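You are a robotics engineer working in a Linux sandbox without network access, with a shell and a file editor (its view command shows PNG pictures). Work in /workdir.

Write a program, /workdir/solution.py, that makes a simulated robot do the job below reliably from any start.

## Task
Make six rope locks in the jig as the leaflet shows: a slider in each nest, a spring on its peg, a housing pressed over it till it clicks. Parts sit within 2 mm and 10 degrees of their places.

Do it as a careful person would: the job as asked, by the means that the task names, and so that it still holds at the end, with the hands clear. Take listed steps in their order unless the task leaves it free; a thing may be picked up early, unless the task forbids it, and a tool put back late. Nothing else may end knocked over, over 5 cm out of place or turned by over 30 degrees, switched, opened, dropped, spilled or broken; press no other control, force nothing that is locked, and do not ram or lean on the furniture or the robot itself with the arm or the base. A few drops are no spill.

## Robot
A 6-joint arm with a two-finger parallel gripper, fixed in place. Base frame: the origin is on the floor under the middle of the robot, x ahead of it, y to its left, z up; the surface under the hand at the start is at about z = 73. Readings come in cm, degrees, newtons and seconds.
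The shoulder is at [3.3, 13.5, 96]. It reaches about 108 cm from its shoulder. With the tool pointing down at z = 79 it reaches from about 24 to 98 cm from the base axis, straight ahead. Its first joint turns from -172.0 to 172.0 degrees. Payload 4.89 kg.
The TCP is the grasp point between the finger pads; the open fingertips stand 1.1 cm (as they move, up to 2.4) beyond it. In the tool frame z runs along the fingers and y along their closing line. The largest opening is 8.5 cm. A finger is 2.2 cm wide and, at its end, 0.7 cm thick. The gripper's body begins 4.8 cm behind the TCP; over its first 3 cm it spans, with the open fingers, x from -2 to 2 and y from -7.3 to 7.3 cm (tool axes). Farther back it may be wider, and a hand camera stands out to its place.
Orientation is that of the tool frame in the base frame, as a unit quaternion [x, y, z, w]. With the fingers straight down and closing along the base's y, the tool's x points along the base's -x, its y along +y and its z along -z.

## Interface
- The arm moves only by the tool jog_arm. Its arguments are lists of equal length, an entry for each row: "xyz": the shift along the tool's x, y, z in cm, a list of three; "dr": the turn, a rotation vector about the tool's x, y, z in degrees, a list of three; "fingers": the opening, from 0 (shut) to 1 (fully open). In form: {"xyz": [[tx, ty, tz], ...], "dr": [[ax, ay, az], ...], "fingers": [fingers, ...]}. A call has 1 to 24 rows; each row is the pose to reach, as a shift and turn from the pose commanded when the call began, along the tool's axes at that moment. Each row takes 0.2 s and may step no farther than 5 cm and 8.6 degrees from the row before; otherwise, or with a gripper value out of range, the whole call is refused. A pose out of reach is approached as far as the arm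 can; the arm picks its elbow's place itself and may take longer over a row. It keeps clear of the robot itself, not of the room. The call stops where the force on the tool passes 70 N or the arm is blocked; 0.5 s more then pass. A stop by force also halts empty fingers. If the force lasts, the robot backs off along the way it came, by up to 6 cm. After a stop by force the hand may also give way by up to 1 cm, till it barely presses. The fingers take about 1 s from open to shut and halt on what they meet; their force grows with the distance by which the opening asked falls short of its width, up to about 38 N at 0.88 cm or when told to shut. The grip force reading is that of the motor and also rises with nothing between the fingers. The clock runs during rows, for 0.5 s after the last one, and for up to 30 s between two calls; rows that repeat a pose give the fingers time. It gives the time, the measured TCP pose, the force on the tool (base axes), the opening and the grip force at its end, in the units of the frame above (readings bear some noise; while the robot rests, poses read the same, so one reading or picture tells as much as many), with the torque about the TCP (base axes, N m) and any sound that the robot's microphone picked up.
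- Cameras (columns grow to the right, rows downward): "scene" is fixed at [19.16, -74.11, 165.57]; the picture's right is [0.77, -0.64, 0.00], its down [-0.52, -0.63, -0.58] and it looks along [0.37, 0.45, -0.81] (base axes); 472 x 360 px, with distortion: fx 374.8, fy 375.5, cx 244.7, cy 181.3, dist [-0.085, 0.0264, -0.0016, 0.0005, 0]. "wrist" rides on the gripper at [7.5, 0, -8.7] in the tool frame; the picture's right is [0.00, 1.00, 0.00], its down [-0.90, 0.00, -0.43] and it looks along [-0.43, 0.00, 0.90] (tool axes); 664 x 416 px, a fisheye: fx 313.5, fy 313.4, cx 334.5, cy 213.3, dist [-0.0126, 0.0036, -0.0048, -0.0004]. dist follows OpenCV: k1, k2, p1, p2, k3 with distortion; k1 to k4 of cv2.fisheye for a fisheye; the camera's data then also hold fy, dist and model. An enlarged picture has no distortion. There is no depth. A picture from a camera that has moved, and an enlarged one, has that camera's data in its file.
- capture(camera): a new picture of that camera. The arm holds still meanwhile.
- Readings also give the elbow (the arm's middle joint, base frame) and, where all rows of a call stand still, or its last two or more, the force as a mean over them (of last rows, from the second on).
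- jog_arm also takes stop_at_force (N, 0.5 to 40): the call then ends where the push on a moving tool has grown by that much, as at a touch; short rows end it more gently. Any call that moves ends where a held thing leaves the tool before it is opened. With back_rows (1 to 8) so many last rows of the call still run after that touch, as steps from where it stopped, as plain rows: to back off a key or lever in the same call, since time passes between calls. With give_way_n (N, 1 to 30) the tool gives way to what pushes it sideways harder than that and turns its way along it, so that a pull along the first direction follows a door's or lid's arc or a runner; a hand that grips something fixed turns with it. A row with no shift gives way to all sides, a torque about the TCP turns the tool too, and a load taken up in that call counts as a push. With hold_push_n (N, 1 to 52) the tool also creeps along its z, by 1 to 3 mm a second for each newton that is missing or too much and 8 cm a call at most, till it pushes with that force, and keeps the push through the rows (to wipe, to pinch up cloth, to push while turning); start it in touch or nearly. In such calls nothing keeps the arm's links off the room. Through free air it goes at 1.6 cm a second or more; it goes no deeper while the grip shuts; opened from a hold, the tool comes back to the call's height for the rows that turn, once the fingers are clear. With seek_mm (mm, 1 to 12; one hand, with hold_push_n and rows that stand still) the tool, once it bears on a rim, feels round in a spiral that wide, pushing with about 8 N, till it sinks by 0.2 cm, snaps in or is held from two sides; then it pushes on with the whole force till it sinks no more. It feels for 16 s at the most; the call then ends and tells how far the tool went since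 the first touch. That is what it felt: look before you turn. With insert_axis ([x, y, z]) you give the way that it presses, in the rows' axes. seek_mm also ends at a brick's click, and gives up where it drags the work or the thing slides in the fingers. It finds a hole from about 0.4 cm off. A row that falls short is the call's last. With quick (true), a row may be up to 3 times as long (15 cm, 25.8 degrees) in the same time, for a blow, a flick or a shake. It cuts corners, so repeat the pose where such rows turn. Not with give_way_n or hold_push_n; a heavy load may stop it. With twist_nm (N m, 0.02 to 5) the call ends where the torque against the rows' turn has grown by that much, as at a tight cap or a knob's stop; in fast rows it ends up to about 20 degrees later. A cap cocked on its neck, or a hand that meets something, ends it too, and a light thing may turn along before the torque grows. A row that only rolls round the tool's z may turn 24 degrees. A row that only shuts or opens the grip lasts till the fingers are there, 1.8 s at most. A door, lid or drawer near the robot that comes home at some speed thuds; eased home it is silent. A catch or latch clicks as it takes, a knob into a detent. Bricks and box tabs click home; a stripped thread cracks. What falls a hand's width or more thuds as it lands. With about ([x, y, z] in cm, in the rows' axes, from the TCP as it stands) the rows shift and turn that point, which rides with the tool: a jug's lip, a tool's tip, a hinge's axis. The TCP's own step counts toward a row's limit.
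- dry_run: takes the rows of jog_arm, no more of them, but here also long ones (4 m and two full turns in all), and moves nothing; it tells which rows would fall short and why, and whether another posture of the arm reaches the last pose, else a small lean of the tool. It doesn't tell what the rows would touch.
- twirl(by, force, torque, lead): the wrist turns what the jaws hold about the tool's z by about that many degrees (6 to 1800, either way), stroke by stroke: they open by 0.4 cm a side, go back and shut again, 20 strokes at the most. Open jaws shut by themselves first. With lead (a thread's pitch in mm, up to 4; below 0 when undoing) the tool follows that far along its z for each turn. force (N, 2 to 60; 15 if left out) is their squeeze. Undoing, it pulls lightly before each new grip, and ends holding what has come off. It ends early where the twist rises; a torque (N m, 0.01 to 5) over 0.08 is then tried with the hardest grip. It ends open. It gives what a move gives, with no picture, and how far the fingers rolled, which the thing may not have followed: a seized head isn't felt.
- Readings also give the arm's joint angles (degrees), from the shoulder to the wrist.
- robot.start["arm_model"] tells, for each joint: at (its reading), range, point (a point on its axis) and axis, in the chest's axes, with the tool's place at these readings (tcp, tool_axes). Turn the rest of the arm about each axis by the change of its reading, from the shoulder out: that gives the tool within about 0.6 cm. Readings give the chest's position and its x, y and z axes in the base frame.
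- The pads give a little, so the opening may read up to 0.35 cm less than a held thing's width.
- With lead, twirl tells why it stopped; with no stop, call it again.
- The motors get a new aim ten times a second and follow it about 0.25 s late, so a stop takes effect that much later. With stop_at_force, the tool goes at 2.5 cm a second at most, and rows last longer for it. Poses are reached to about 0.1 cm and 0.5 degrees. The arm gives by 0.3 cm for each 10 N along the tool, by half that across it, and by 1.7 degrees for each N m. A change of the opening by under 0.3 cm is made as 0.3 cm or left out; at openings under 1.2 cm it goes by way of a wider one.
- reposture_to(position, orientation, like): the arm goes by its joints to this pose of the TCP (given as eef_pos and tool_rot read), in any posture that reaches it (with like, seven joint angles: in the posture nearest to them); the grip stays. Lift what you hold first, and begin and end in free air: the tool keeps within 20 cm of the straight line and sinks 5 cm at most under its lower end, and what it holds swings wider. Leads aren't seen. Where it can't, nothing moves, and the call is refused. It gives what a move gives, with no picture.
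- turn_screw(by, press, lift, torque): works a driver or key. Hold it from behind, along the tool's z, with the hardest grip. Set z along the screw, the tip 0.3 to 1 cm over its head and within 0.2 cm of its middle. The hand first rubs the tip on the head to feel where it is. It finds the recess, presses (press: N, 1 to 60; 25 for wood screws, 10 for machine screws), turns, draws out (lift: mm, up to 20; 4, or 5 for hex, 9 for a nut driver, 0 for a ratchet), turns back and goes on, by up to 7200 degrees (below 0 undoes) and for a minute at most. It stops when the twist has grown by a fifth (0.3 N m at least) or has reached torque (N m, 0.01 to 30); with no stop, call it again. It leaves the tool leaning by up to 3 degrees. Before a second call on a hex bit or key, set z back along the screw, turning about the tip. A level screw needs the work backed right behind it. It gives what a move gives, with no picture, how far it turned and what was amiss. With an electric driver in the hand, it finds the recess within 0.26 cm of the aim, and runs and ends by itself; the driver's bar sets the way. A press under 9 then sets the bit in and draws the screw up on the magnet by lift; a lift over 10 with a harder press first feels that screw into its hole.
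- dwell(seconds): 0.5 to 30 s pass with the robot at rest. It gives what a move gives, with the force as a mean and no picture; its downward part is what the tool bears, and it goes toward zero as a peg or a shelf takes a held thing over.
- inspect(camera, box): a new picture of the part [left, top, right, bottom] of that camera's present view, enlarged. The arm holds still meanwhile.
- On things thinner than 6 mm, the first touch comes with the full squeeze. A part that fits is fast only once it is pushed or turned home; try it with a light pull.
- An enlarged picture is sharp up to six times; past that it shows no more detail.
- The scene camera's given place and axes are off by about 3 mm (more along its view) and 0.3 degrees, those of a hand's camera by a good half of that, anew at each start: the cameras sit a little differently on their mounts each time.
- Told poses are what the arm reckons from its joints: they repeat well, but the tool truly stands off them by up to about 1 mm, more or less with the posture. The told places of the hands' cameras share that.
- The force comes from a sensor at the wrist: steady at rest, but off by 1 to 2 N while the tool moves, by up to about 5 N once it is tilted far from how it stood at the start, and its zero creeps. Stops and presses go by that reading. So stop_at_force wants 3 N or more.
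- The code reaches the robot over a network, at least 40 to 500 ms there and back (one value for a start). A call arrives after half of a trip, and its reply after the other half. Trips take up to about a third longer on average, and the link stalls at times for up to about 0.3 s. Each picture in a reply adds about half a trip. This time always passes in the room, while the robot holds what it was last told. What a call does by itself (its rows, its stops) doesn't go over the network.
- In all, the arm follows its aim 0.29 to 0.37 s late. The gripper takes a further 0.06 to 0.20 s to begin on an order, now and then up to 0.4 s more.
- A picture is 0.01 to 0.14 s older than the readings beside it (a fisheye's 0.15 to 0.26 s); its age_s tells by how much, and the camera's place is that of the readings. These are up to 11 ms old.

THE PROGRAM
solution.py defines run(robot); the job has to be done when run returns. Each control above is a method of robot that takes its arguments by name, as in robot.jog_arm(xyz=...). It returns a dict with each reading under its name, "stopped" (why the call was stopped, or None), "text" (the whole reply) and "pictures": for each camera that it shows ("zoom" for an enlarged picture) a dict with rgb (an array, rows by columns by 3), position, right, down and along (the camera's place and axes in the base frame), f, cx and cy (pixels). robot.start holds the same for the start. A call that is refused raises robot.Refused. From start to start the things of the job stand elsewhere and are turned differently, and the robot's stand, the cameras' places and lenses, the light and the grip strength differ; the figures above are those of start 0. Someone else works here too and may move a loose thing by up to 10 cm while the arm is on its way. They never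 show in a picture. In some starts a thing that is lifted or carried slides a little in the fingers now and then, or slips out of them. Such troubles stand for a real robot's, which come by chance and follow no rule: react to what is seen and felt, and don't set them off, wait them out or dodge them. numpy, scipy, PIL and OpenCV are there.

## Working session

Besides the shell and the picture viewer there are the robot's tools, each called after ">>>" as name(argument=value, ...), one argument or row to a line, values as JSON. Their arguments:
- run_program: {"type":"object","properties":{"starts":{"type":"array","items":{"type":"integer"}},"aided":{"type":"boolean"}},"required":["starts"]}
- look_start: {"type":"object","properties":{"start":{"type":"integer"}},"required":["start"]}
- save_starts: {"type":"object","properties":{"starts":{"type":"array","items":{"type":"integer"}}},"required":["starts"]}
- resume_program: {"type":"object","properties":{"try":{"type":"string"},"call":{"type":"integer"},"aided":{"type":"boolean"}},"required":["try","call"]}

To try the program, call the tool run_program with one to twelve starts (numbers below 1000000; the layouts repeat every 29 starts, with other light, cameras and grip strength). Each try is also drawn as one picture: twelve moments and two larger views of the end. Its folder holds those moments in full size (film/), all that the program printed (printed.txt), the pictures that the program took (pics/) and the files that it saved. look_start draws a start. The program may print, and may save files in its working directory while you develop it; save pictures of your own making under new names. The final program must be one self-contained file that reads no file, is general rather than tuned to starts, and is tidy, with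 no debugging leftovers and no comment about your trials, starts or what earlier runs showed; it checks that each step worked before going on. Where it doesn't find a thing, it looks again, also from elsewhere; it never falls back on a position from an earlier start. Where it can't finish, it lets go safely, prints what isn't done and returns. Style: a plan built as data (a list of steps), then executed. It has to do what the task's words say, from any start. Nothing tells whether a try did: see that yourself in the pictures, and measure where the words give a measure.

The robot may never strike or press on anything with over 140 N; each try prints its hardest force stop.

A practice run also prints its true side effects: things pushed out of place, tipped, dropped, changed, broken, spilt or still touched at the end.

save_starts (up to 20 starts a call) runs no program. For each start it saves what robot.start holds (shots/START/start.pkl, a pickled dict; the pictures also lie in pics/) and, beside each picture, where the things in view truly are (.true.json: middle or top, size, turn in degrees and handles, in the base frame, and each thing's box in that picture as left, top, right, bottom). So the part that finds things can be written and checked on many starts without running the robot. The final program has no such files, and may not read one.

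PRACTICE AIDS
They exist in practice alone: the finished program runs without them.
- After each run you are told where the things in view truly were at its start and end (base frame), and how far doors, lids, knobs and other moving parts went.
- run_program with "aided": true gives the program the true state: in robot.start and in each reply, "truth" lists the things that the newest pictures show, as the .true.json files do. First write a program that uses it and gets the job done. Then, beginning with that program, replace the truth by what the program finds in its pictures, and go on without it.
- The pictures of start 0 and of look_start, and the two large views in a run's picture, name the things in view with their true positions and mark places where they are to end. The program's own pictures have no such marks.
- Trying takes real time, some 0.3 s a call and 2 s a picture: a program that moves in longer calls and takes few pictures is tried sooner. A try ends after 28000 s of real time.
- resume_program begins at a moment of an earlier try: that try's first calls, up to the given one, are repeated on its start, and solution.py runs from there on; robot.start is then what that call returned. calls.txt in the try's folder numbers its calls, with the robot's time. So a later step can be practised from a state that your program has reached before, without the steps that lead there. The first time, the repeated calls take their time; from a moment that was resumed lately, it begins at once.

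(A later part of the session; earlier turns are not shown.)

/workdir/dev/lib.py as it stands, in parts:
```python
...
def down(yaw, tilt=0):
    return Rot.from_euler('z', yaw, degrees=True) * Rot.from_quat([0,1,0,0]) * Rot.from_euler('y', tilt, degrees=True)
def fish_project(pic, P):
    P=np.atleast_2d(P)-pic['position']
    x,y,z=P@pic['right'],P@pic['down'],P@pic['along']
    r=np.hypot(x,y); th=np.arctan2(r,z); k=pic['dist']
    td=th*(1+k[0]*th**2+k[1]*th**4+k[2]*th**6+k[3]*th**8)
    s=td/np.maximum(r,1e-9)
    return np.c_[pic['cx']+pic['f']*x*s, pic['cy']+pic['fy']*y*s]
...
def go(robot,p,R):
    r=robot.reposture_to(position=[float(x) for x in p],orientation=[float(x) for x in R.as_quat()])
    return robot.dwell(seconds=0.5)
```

View /tmp/a.png

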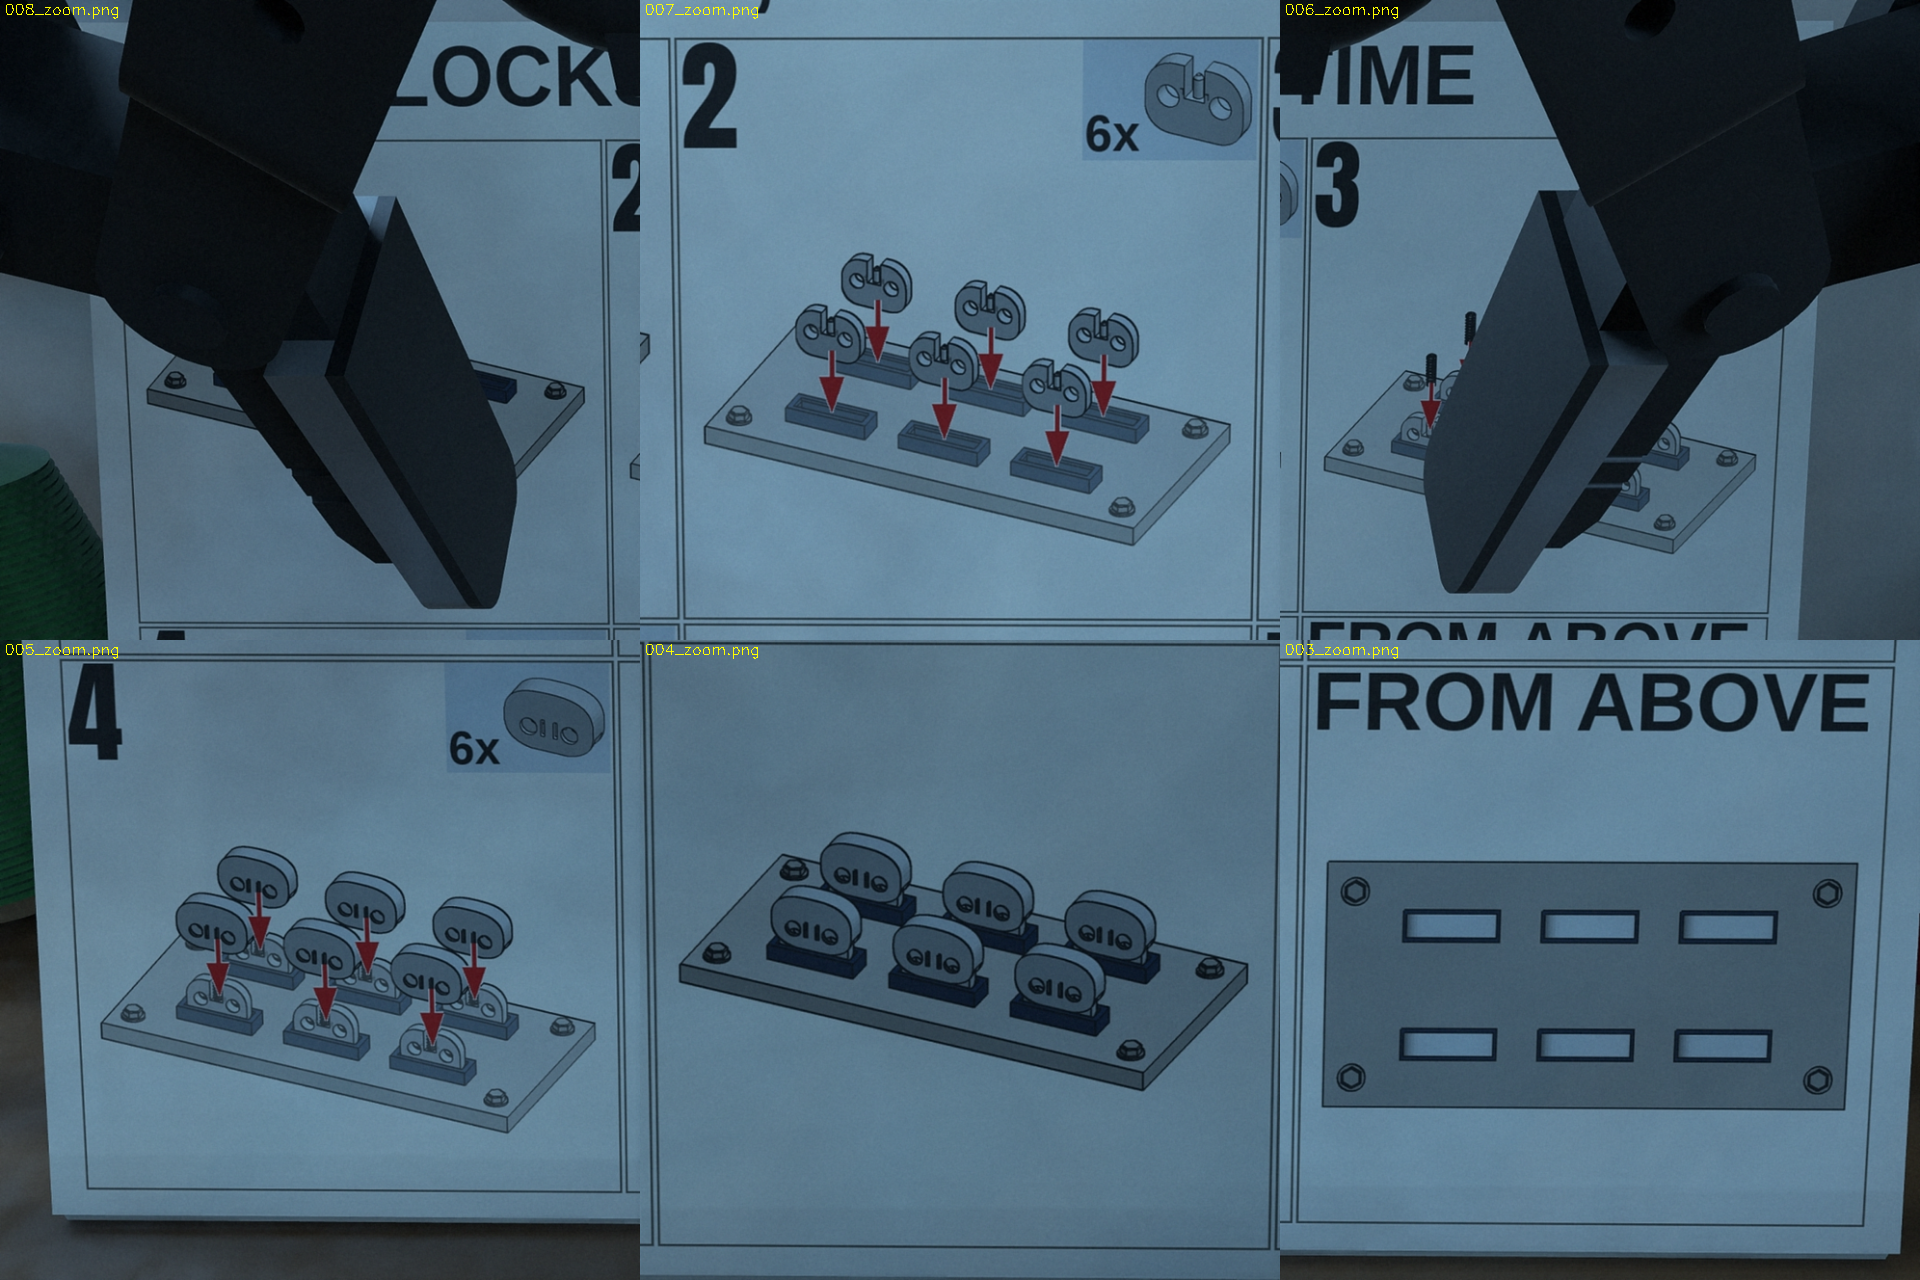

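View /tmp/b.png

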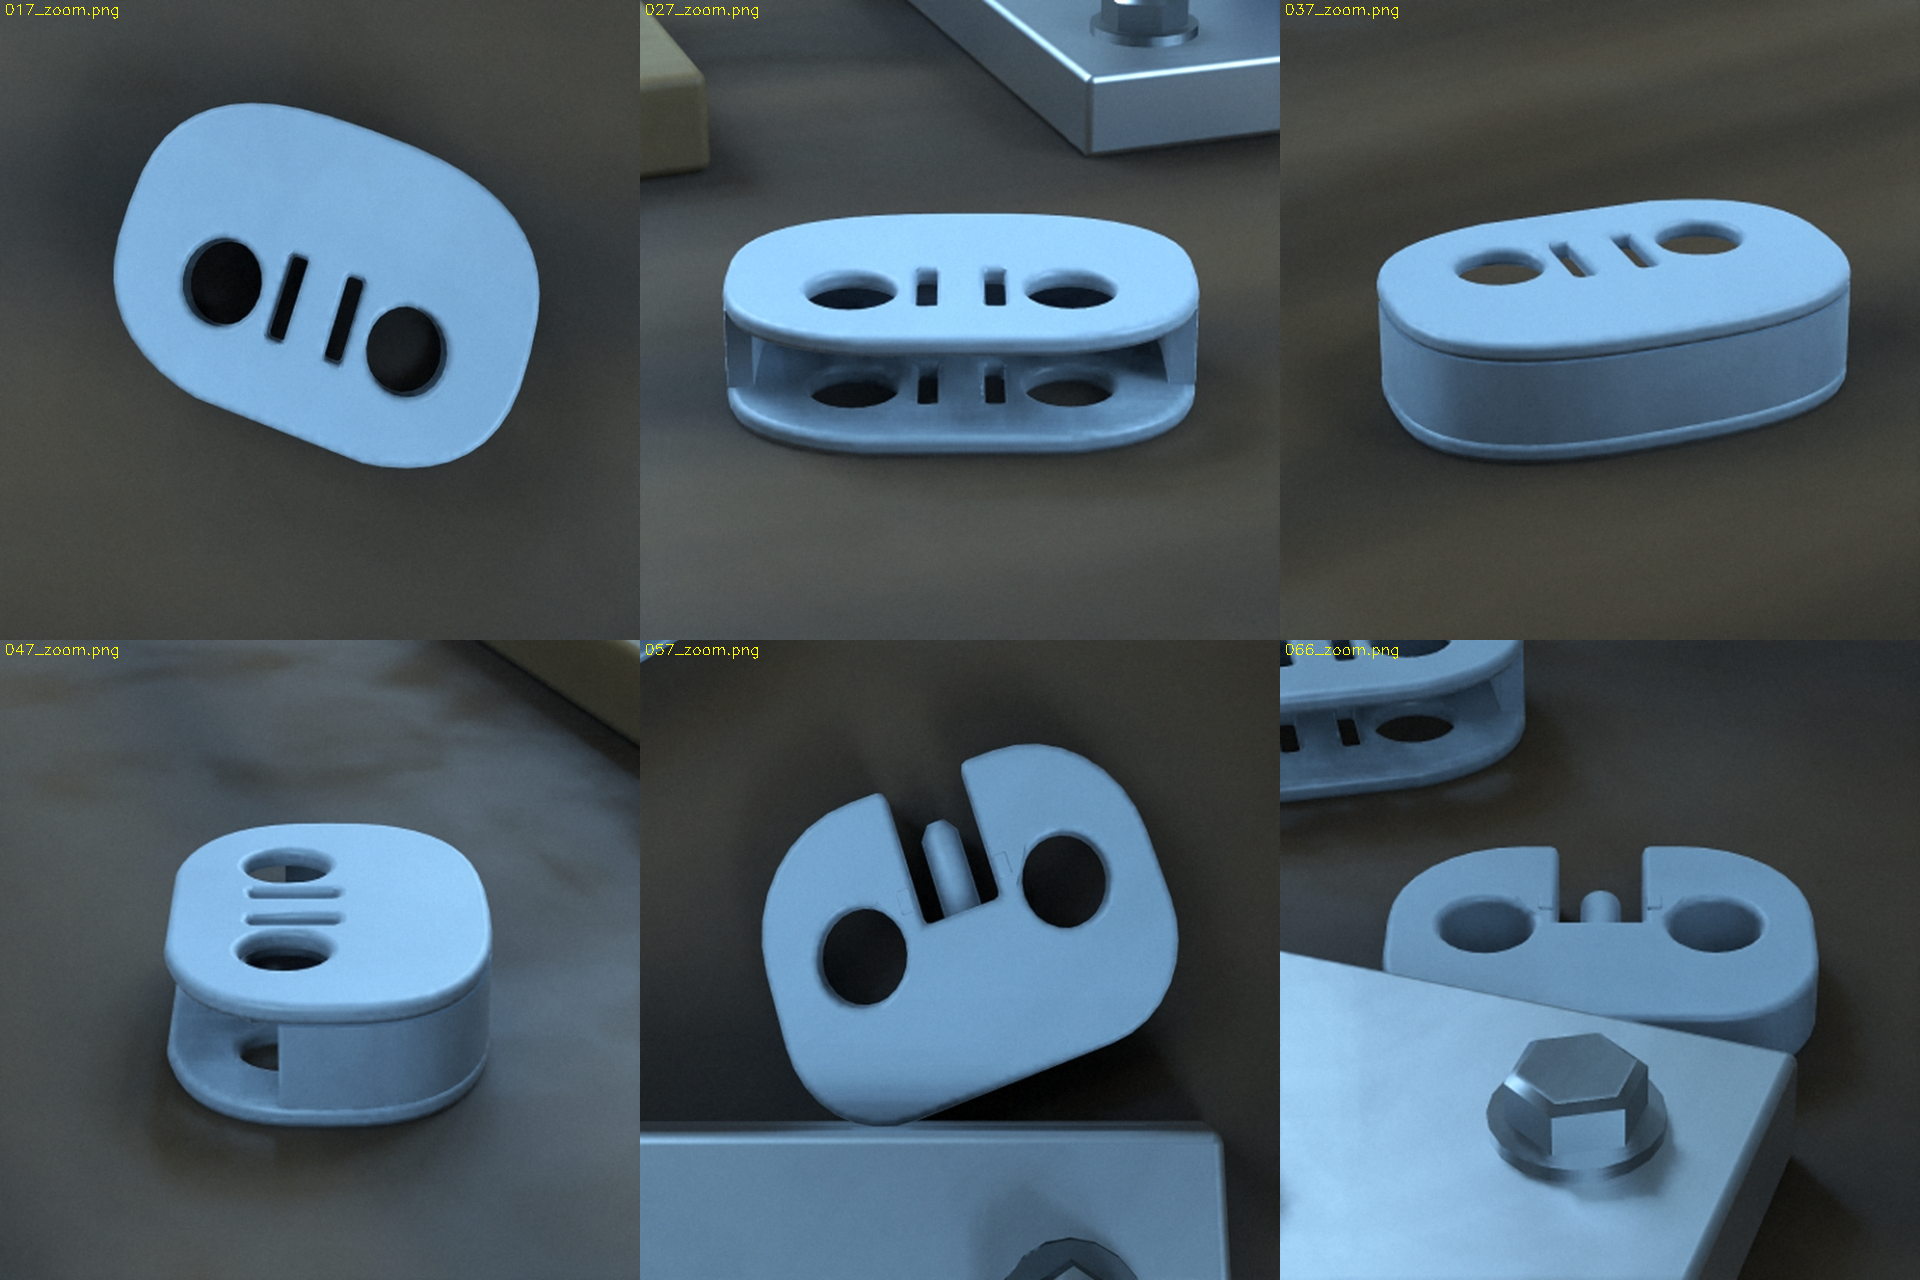

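View /tmp/c.png

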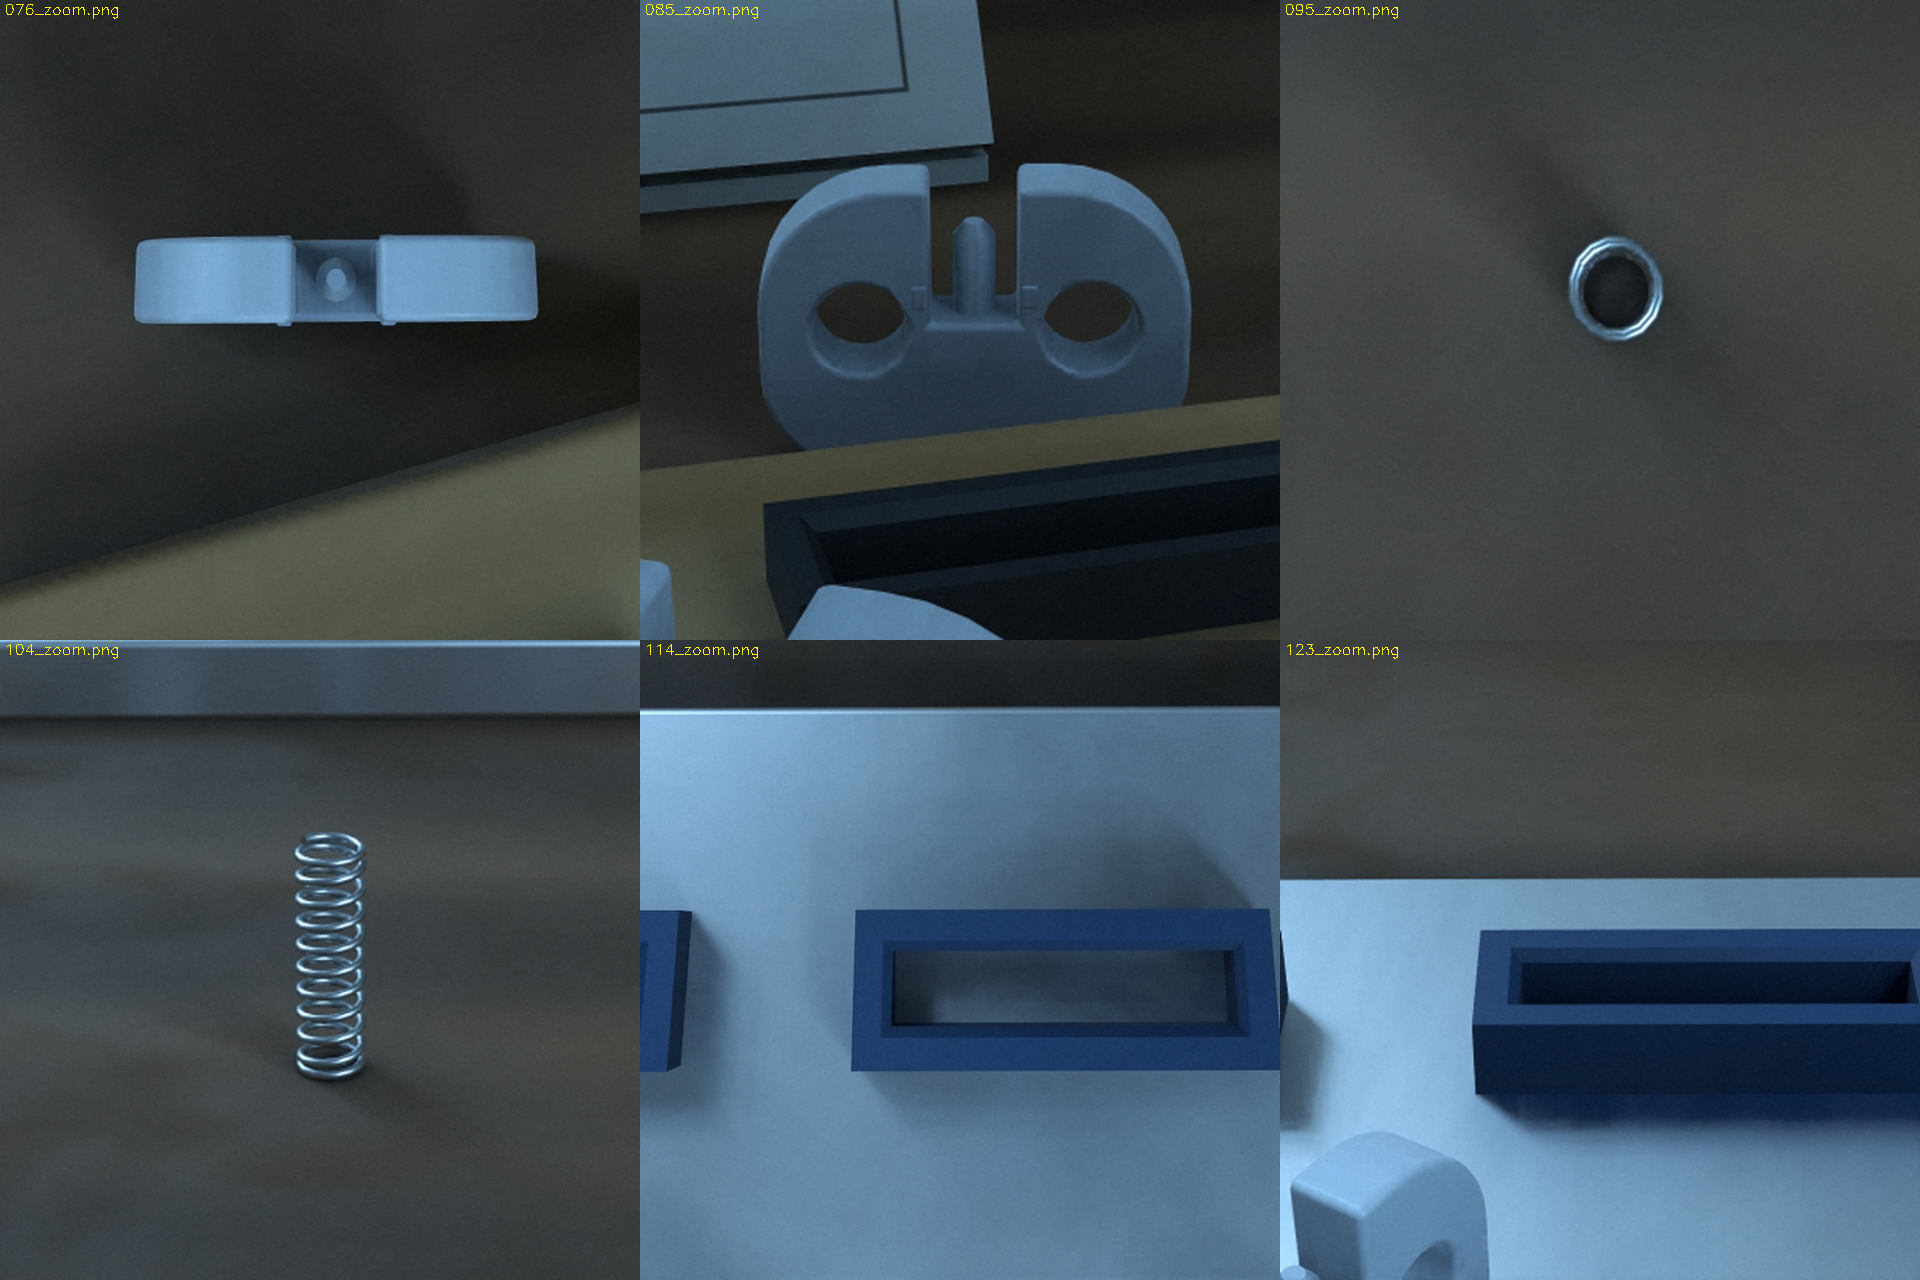

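View /tmp/d.png

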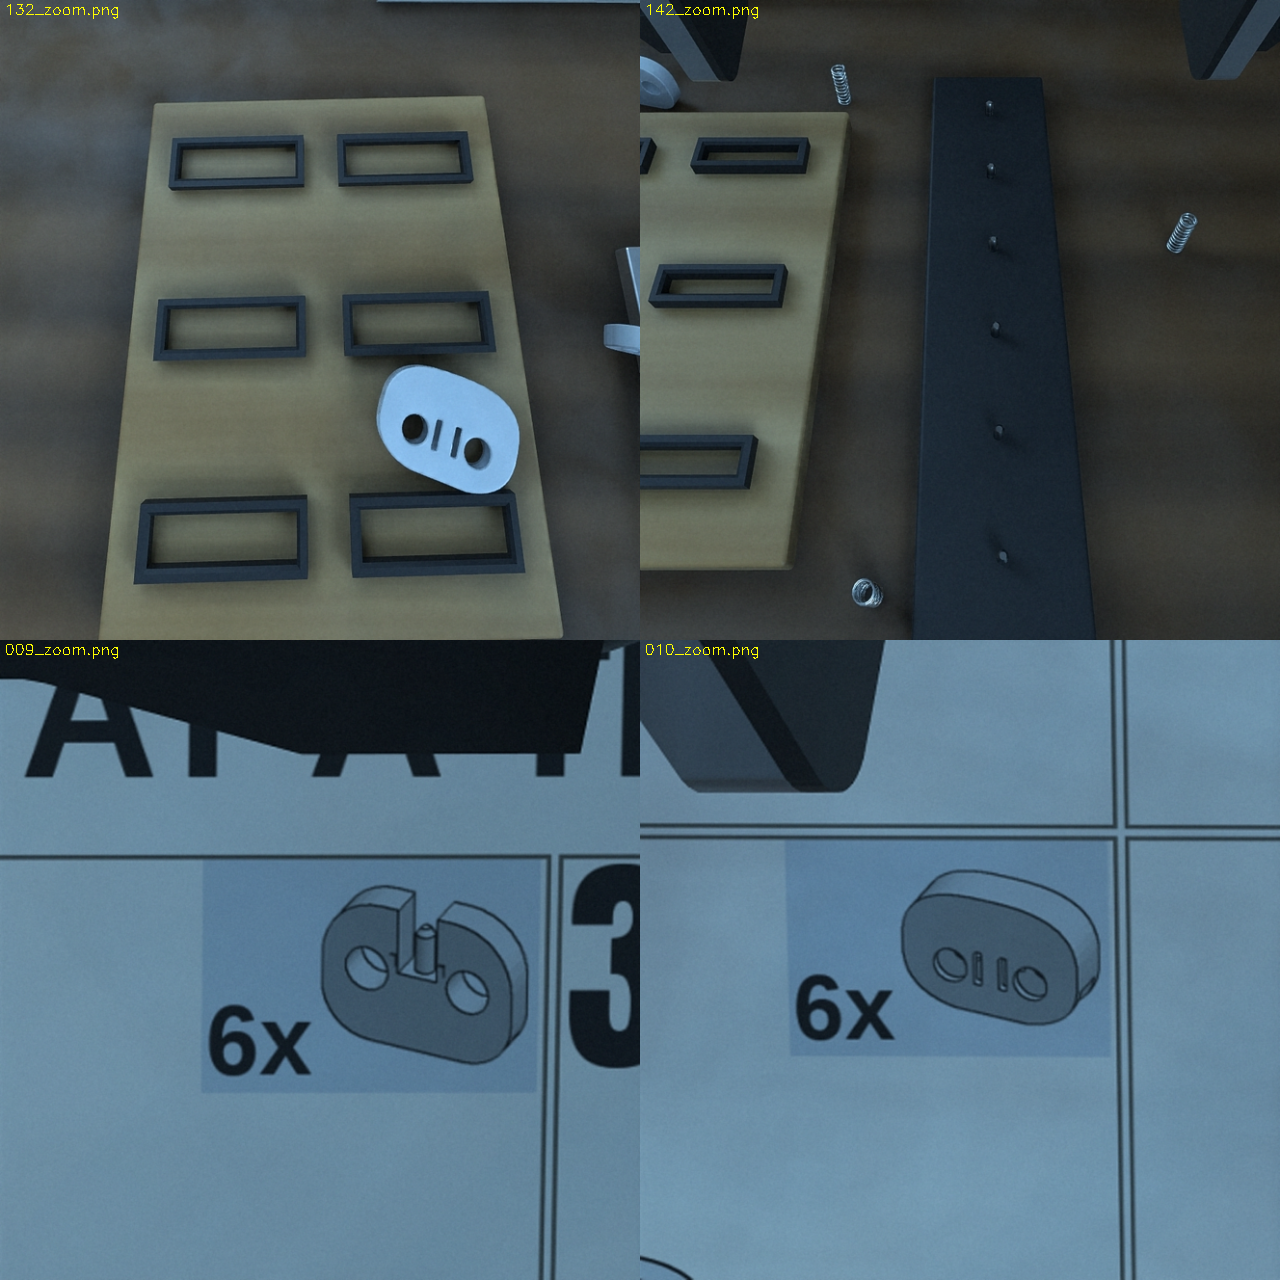

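```bash
cd /workdir; cat > dev/off.py <<'E'
import numpy as np, cv2, json, glob, os
def load(path):
    d=json.load(open(path.replace('.png','.json')))
    for k in ('position','right','down','along','dist'):
        if k in d: d[k]=np.array(d[k],float)
    d['rgb']=cv2.imread(path)[:,:,::-1].copy()
    return d
def proj(pic,P):
    P=np.asarray(P,float)-pic['position']
    x,y,z=P@pic['right'],P@pic['down'],P@pic['along']
    m=pic.get('model')
    if m=='fisheye':
        r=np.hypot(x,y); th=np.arctan2(r,z); k=pic['dist']
        s=th*(1+k[0]*th**2+k[1]*th**4+k[2]*th**6+k[3]*th**8)/np.maximum(r,1e-9)
        a,b=x*s,y*s
    else:
        a,b=x/z,y/z
        if m=='radial':
            k1,k2,p1,p2,k3=pic['dist']; r2=a*a+b*b; s=1+k1*r2+k2*r2*r2+k3*r2**3
            a,b=a*s+2*p1*a*b+p2*(r2+2*a*a), b*s+p1*(r2+2*b*b)+2*p2*a*b
    return np.stack([pic['cx']+pic['f']*a,pic['cy']+pic.get('fy',pic['f'])*b],-1)
def rect(pic,c,u,v,hw,hh,ppc):
    xs=np.arange(-hw*ppc,hw*ppc+1)/ppc; ys=-np.arange(-hh*ppc,hh*ppc+1)/ppc
    P=np.array(c,float)+xs[None,:,None]*np.array(u)+ys[:,None,None]*np.array(v)
    uv=proj(pic,P).astype(np.float32)
    return cv2.remap(pic['rgb'],uv[...,0],uv[...,1],cv2.INTER_CUBIC)
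def grid(im,hw,hh,ppc,step=0.5):
    im=im[:,:,::-1].copy(); o=im.copy()
    for x in np.arange(-np.floor(hw/step)*step,hw,step):
        X=int(round((x+hw)*ppc)); cv2.line(o,(X,0),(X,im.shape[0]),(0,255,255) if abs(x)>1e-6 else (0,0,255),1)
    for y in np.arange(-np.floor(hh/step)*step,hh,step):
        Y=int(round((hh-y)*ppc)); cv2.line(o,(0,Y),(im.shape[1],Y),(0,255,255) if abs(y)>1e-6 else (0,0,255),1)
    return cv2.addWeighted(im,0.7,o,0.3,0)
def yawv(d): 
    a=np.radians(d); return np.array([np.cos(a),np.sin(a),0]),np.array([-np.sin(a),np.cos(a),0])
E
python3 - <<'E'
import sys; sys.path.insert(0,'/workdir/dev')
from off import *
import pickle
p=load('/workdir/runs/003_start0/pics/017_zoom.png'); print({k:v for k,v in p.items() if k!='rgb'})
u,v=yawv(71+180)
a=grid(rect(p,[47.1,-13.6,74.1],u,v,2.4,1.8,200),2.4,1.8,200)
p=load('/workdir/runs/003_start0/pics/057_zoom.png'); u,v=yawv(-71)
b=grid(rect(p,[65.4,-39.1,73.7],u,v,2.4,1.8,200),2.4,1.8,200)
p=load('/workdir/runs/003_start0/pics/114_zoom.png'); u,v=yawv(-90)
c=grid(rect(p,[61.5,-28.9,74.8],u,v,2.4,1.8,200),2.4,1.8,200)
p=load('/workdir/runs/003_start0/pics/076_zoom.png'); u,v=yawv(-104)
d=grid(rect(p,[67.9,-48.6,75.6],u,v,2.4,1.8,200),2.4,1.8,200)
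cv2.imwrite('/tmp/a.png',np.vstack([np.hstack([a,b]),np.hstack([c,d])]))
from collections import Counter
C=Counter()
for s in range(20):
    T={}
    for cam in('scene','wrist'):
        for t in json.load(open(f'/workdir/shots/{s}/pics/000_{cam}.true.json'))['things']: T[(t['name'],tuple(t['centre']))]=t
    for t in T.values():
        if t['name'].split()[-1] in('slider','spring','housing'): C[(t['name'],t['tilt'],t['foot_top_z'][0])]+=1
        else: print(s,t['name'],t['centre'],t['size'],t['yaw'])
    d=pickle.load(open(f'/workdir/shots/{s}/start.pkl','rb')); sc=d['pictures']['scene']
    hit=sc['position']+sc['along']*(73-sc['position'][2])/sc['along'][2]
    print(s,d['eef_pos'],d['tool_rot'],d['joint angles'],'chest',d['chest position'],'axis hit',hit.round(1), sc['f'], d['pictures']['wrist']['f'])
for k in sorted(C): print(k,C[k])
E
```

```text
{'position': array([ 46.97, -13.75,  90.54]), 'right': array([3.0e-04, 1.0e+00, 3.1e-03]), 'down': array([ 0.9019, -0.0016,  0.432 ]), 'along': array([ 0.432 ,  0.0026, -0.9018]), 'f': 1582.7, 'cx': 323.0, 'cy': 1111.5, 'age_s': 0.198}
0 housing rack [61.3, -5.9, 73.9] [13.2, 16.4, 1.8] -89.0
0 [51.33, 22.53, 99.08] [0.0, 1.0, 0.0, 0.0] [11.1, 3.6, 0.0, 109.1, 112.7, 90.0, 11.1] chest [-0.01, -0.0, 96.02] axis hit [ 61.2 -23.1  73. ] 374.8 313.5
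1 [48.68, -11.31, 97.53] [0.0, 1.0, 0.001, 0.0] [-32.6, -4.6, 0.0, 119.7, 115.0, 90.0, -32.5] chest [-0.01, -0.0, 95.99] axis hit [ 57.4 -36.7  73. ] 405.2 313.5
2 slider rack [66.9, -50.6, 73.9] [13.2, 16.4, 1.8] -85.0
2 housing rack [68.0, -6.5, 73.9] [13.2, 16.4, 1.8] -90.0
2 rope lock leaflet [90.9, -30.3, 86.3] [42.0, 19.3, 26.5] -85.0
2 [51.11, -32.0, 103.45] [0.001, 1.0, -0.001, 0.0] [-49.4, 7.9, 0.0, 97.5, 105.5, 90.0, -49.3] chest [0.02, 0.0, 96.0] axis hit [ 59.2 -29.2  73. ] 387.7 313.5
3 [46.28, -19.71, 99.26] [-0.001, 1.0, -0.001, 0.0] [-43.5, -4.7, 0.0, 117.1, 112.4, 90.1, -43.5] chest [-0.01, 0.01, 96.01] axis hit [74.5 19.8 73. ] 400.9 313.5
4 [54.69, -6.32, 105.09] [0.0, 1.0, 0.0, 0.0] [-23.2, -1.2, 0.0, 104.8, 103.6, 90.0, -23.2] chest [0.0, 0.0, 96.02] axis hit [ 50.7 -36.3  73. ] 437.6 313.5
5 housing rack [63.0, -6.5, 73.9] [13.2, 16.4, 1.8] -90.0
5 slider rack [63.0, -51.5, 73.9] [13.2, 16.4, 1.8] -90.0
5 [48.86, -28.54, 107.68] [0.0, 1.0, 0.0, -0.001] [-48.7, 1.5, 0.0, 98.2, 99.6, 90.0, -48.8] chest [-0.01, -0.02, 96.0] axis hit [ 65.7 -35.7  73. ] 419.1 313.5
6 housing rack [68.0, -6.5, 73.9] [13.2, 16.4, 1.8] -90.0
6 [56.89, -8.68, 103.84] [0.0, 1.0, -0.001, 0.0] [-24.7, 2.7, 0.0, 102.7, 105.5, 90.1, -24.7] chest [0.01, 0.0, 96.01] axis hit [ 60.4 -39.6  73. ] 333.3 313.5
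7 housing rack [59.8, 29.3, 73.9] [13.2, 16.4, 1.8] -45.0
7 [55.97, 2.91, 102.64] [0.0, 1.0, 0.0, 0.0] [-12.2, 1.1, 0.0, 106.2, 107.3, 90.0, -12.1] chest [0.01, -0.0, 96.0] axis hit [82.9  5.2 73. ] 408.3 313.5
8 slider rack [68.0, -51.5, 73.9] [13.2, 16.4, 1.8] -90.0
8 housing rack [67.6, -7.2, 73.9] [13.2, 16.4, 1.8] -92.0
8 [50.88, -30.98, 102.64] [0.0, 1.0, 0.0, 0.0] [-48.8, 7.2, 0.0, 99.6, 106.8, 90.0, -48.8] chest [0.0, -0.01, 95.99] axis hit [ 63.5 -34.6  73. ] 435.4 313.5
9 [22.13, -43.46, 105.98] [0.0, 1.0, 0.0, 0.0] [-86.5, -5.4, 0.0, 107.3, 102.0, 90.0, -86.5] chest [0.01, 0.01, 95.99] axis hit [ 56.4 -31.7  73. ] 420.4 313.5
10 [26.36, -54.4, 107.65] [0.0, 1.0, 0.0, 0.0] [-82.8, 10.6, 0.0, 88.1, 98.6, 90.0, -82.8] chest [-0.01, 0.01, 95.99] axis hit [ 64.9 -26.3  73. ] 408.1 313.5
11 [56.03, 20.01, 104.52] [0.0, 1.0, 0.0, 0.0] [7.4, 5.6, 0.0, 98.5, 104.1, 90.0, 7.4] chest [-0.0, -0.01, 95.99] axis hit [ 53.4 -32.8  73. ] 424.2 313.5
12 [16.29, -44.15, 106.31] [0.0, 1.0, 0.0, 0.0] [-94.1, -7.0, 0.0, 108.2, 101.3, 90.0, -94.1] chest [0.0, 0.01, 96.01] axis hit [ 62.2 -47.8  73. ] 409.4 313.5
13 slider rack [63.0, -56.5, 73.9] [13.2, 16.4, 1.8] -90.0
13 [32.29, -45.03, 102.05] [0.0, 1.0, 0.0, 0.0] [-74.6, 4.2, 0.0, 103.8, 108.0, 90.0, -74.6] chest [-0.0, -0.0, 95.98] axis hit [ 60.6 -44.2  73. ] 451.0 313.5
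14 [55.71, 6.3, 104.64] [0.0, 1.0, 0.0, 0.0] [-8.3, 0.4, 0.0, 103.9, 104.3, 90.0, -8.3] chest [0.0, 0.0, 96.01] axis hit [ 61.  -34.9  73. ] 402.6 313.5
15 housing rack [68.0, -6.5, 73.9] [13.2, 16.4, 1.8] -90.0
15 [44.93, -18.5, 107.25] [0.0, 1.0, -0.001, 0.0] [-43.5, -10.5, 0.0, 109.8, 99.4, 90.0, -43.5] chest [0.0, 0.01, 95.98] axis hit [ 58.7 -42.5  73. ] 423.9 313.5
16 housing rack [58.0, -6.5, 73.9] [13.2, 16.4, 1.8] -90.0
16 [59.99, -0.13, 97.45] [0.001, 1.0, 0.0, 0.0] [-14.5, 9.0, 0.0, 105.6, 114.6, 90.0, -14.4] chest [-0.01, 0.01, 96.0] axis hit [ 54.7 -36.8  73. ] 451.0 313.5
17 [21.71, -58.5, 98.38] [0.0, 1.0, -0.001, 0.0] [-87.8, 17.0, 0.0, 94.0, 111.1, 90.0, -87.8] chest [0.01, 0.02, 96.0] axis hit [ 59.4 -38.8  73. ] 441.0 313.5
18 [60.34, 9.25, 102.36] [0.0, 1.0, 0.0, 0.0] [-4.4, 8.1, 0.0, 99.0, 107.1, 90.0, -4.4] chest [0.01, 0.02, 95.99] axis hit [ 70.2 -42.2  73. ] 432.2 313.5
19 [24.6, -36.55, 104.08] [0.001, 1.0, -0.001, 0.0] [-82.1, -12.7, 0.0, 116.3, 103.6, 90.0, -82.0] chest [-0.0, 0.01, 96.01] axis hit [ 72.5 -42.2  73. ] 420.2 313.5
('rope lock housing', 65, 72.8) 1
('rope lock housing', 73, 72.7) 1
('rope lock housing', 74, 72.8) 1
('rope lock housing', 90, 73.0) 85
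('rope lock housing', 90, 74.0) 15
('rope lock housing', 90, 74.1) 1
('rope lock housing', 90, 74.2) 2
('rope lock housing', 98, 72.8) 1
('rope lock housing', 110, 72.8) 1
('rope lock housing', 113, 72.8) 2
('rope lock housing', 121, 72.8) 1
('rope lock housing', 134, 72.9) 1
('rope lock slider', 0, 73.0) 88
('rope lock slider', 0, 74.0) 17
('rope lock slider', 0, 74.2) 7
('rope lock slider', 75, 73.0) 1
('rope lock slider', 90, 73.0) 7
('rope lock spring', 0, 73.0) 38
('rope lock spring', 0, 74.0) 3
('rope lock spring', 0, 74.2) 1
```

View /tmp/a.png

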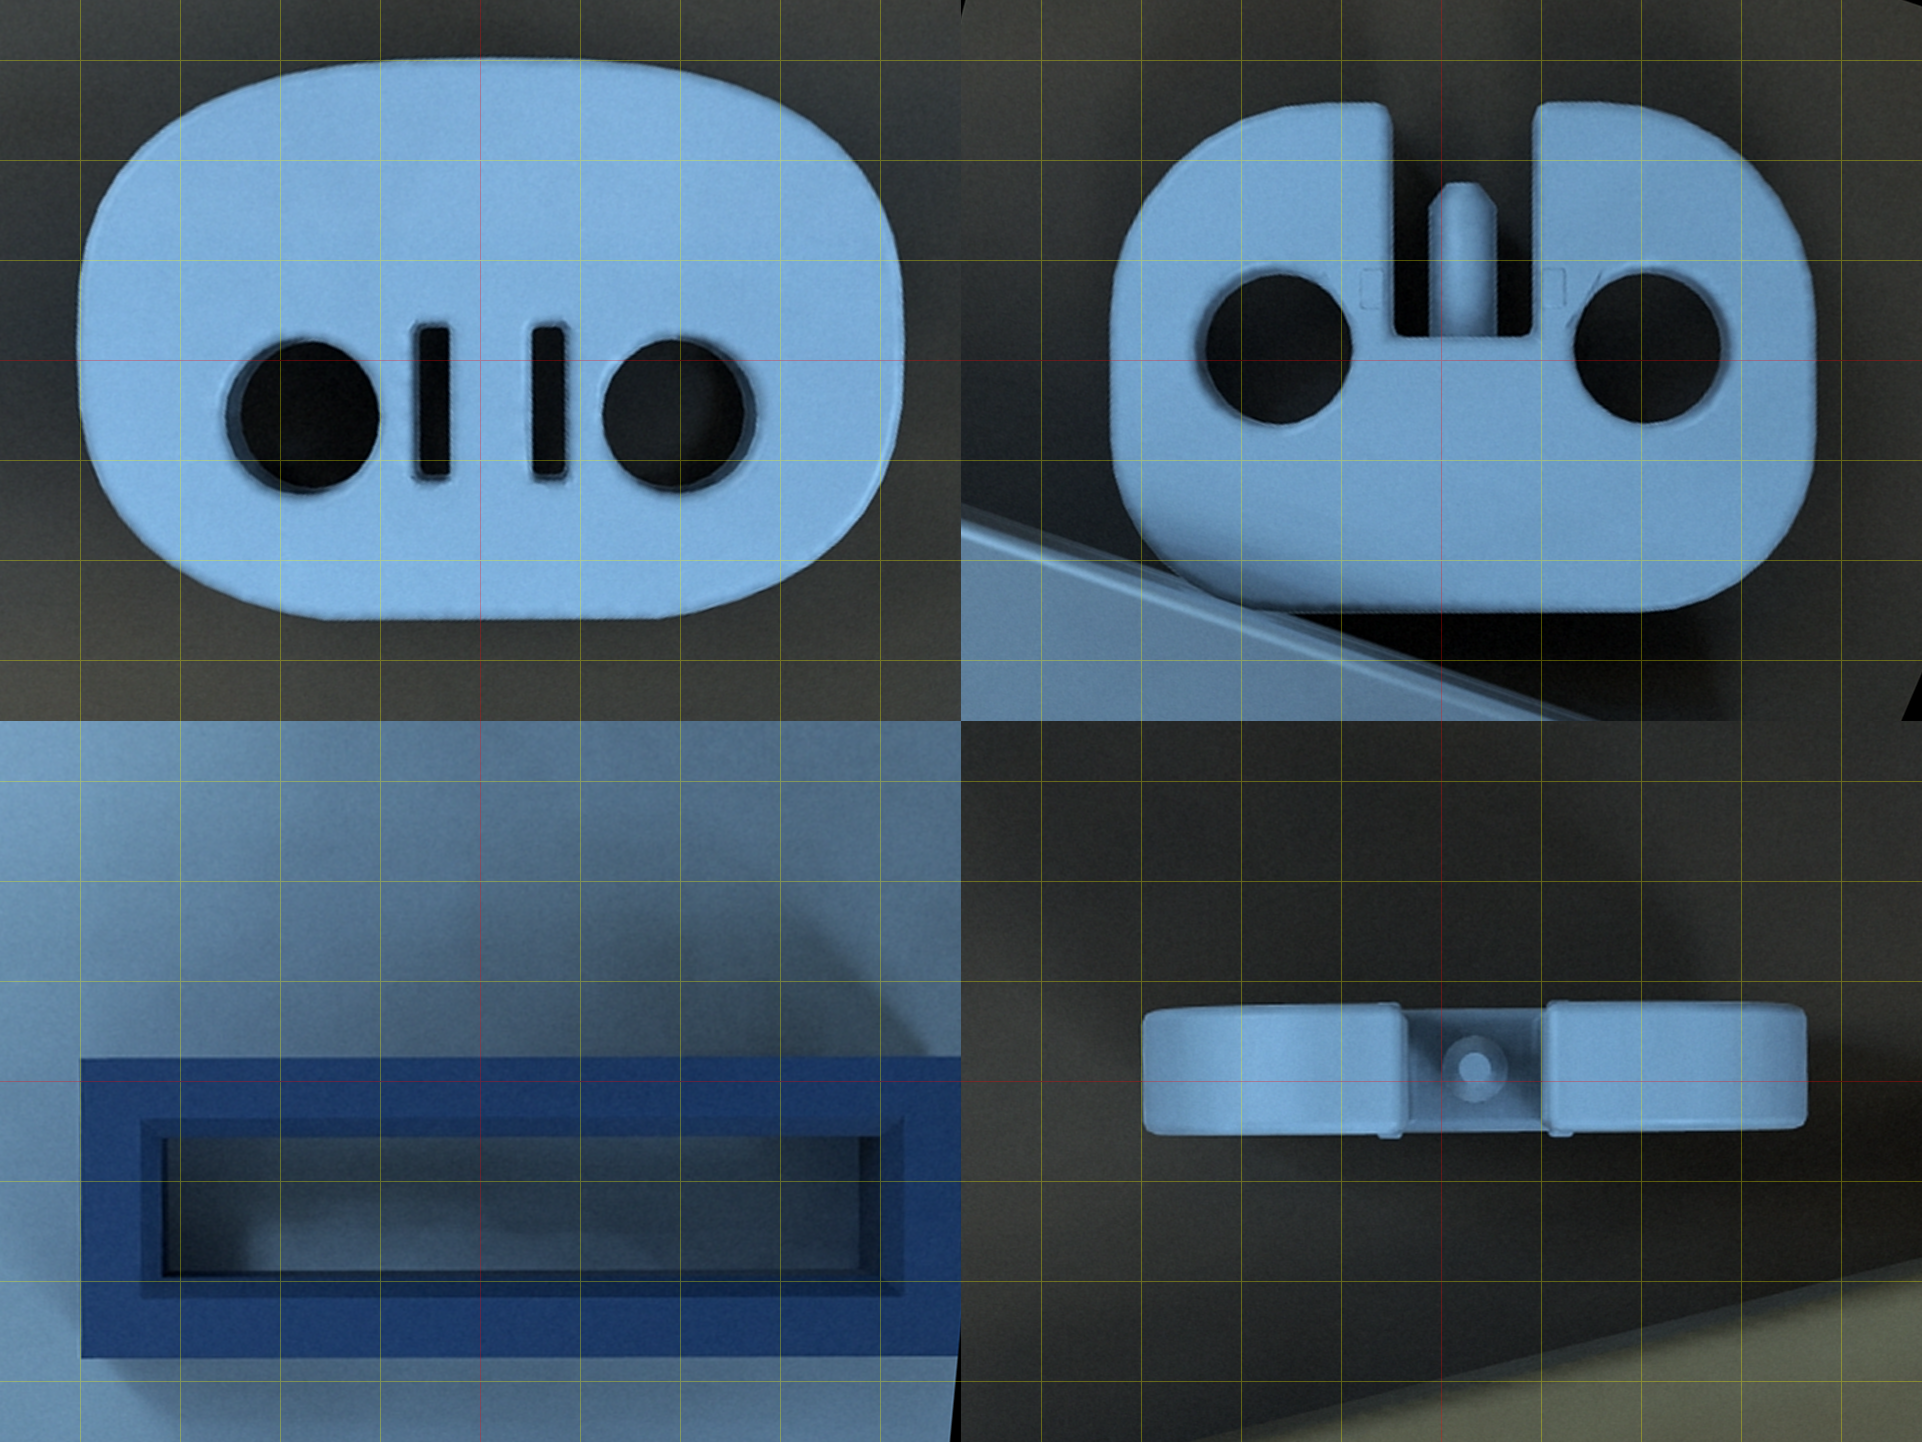

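```bash
cd /workdir && cat > solution.py <<'E'
import sys,time; sys.path.insert(0,'/workdir/dev')
from lib import *
def run(robot):
    t0=time.time()
    sc=robot.start['pictures']['scene']
    hit=sc['position']+sc['along']*(73-sc['position'][2])/sc['along'][2]
    d=hit[:2]-[6,0]; az=np.degrees(np.arctan2(d[1],d[0])); e=d/np.linalg.norm(d)
    p=hit[:2]-6*e
    r=go(robot,[p[0],p[1],114],down(az))
    print('t',time.time()-t0)
    T={}
    def note(r):
        for t in r['truth']: T[(t['name'],tuple(t['centre']))]=t
    note(robot.start)
    note(robot.capture(camera='wrist'))
    for box in ([60,20,260,260],[230,20,430,260],[410,20,610,260]):
        note(robot.inspect(camera='wrist',box=box))
    print('t',time.time()-t0)
    pickle.dump(list(T.values()),open('truth.pkl','wb'))
    print(len(T))
E
```

```text
(no output)
```

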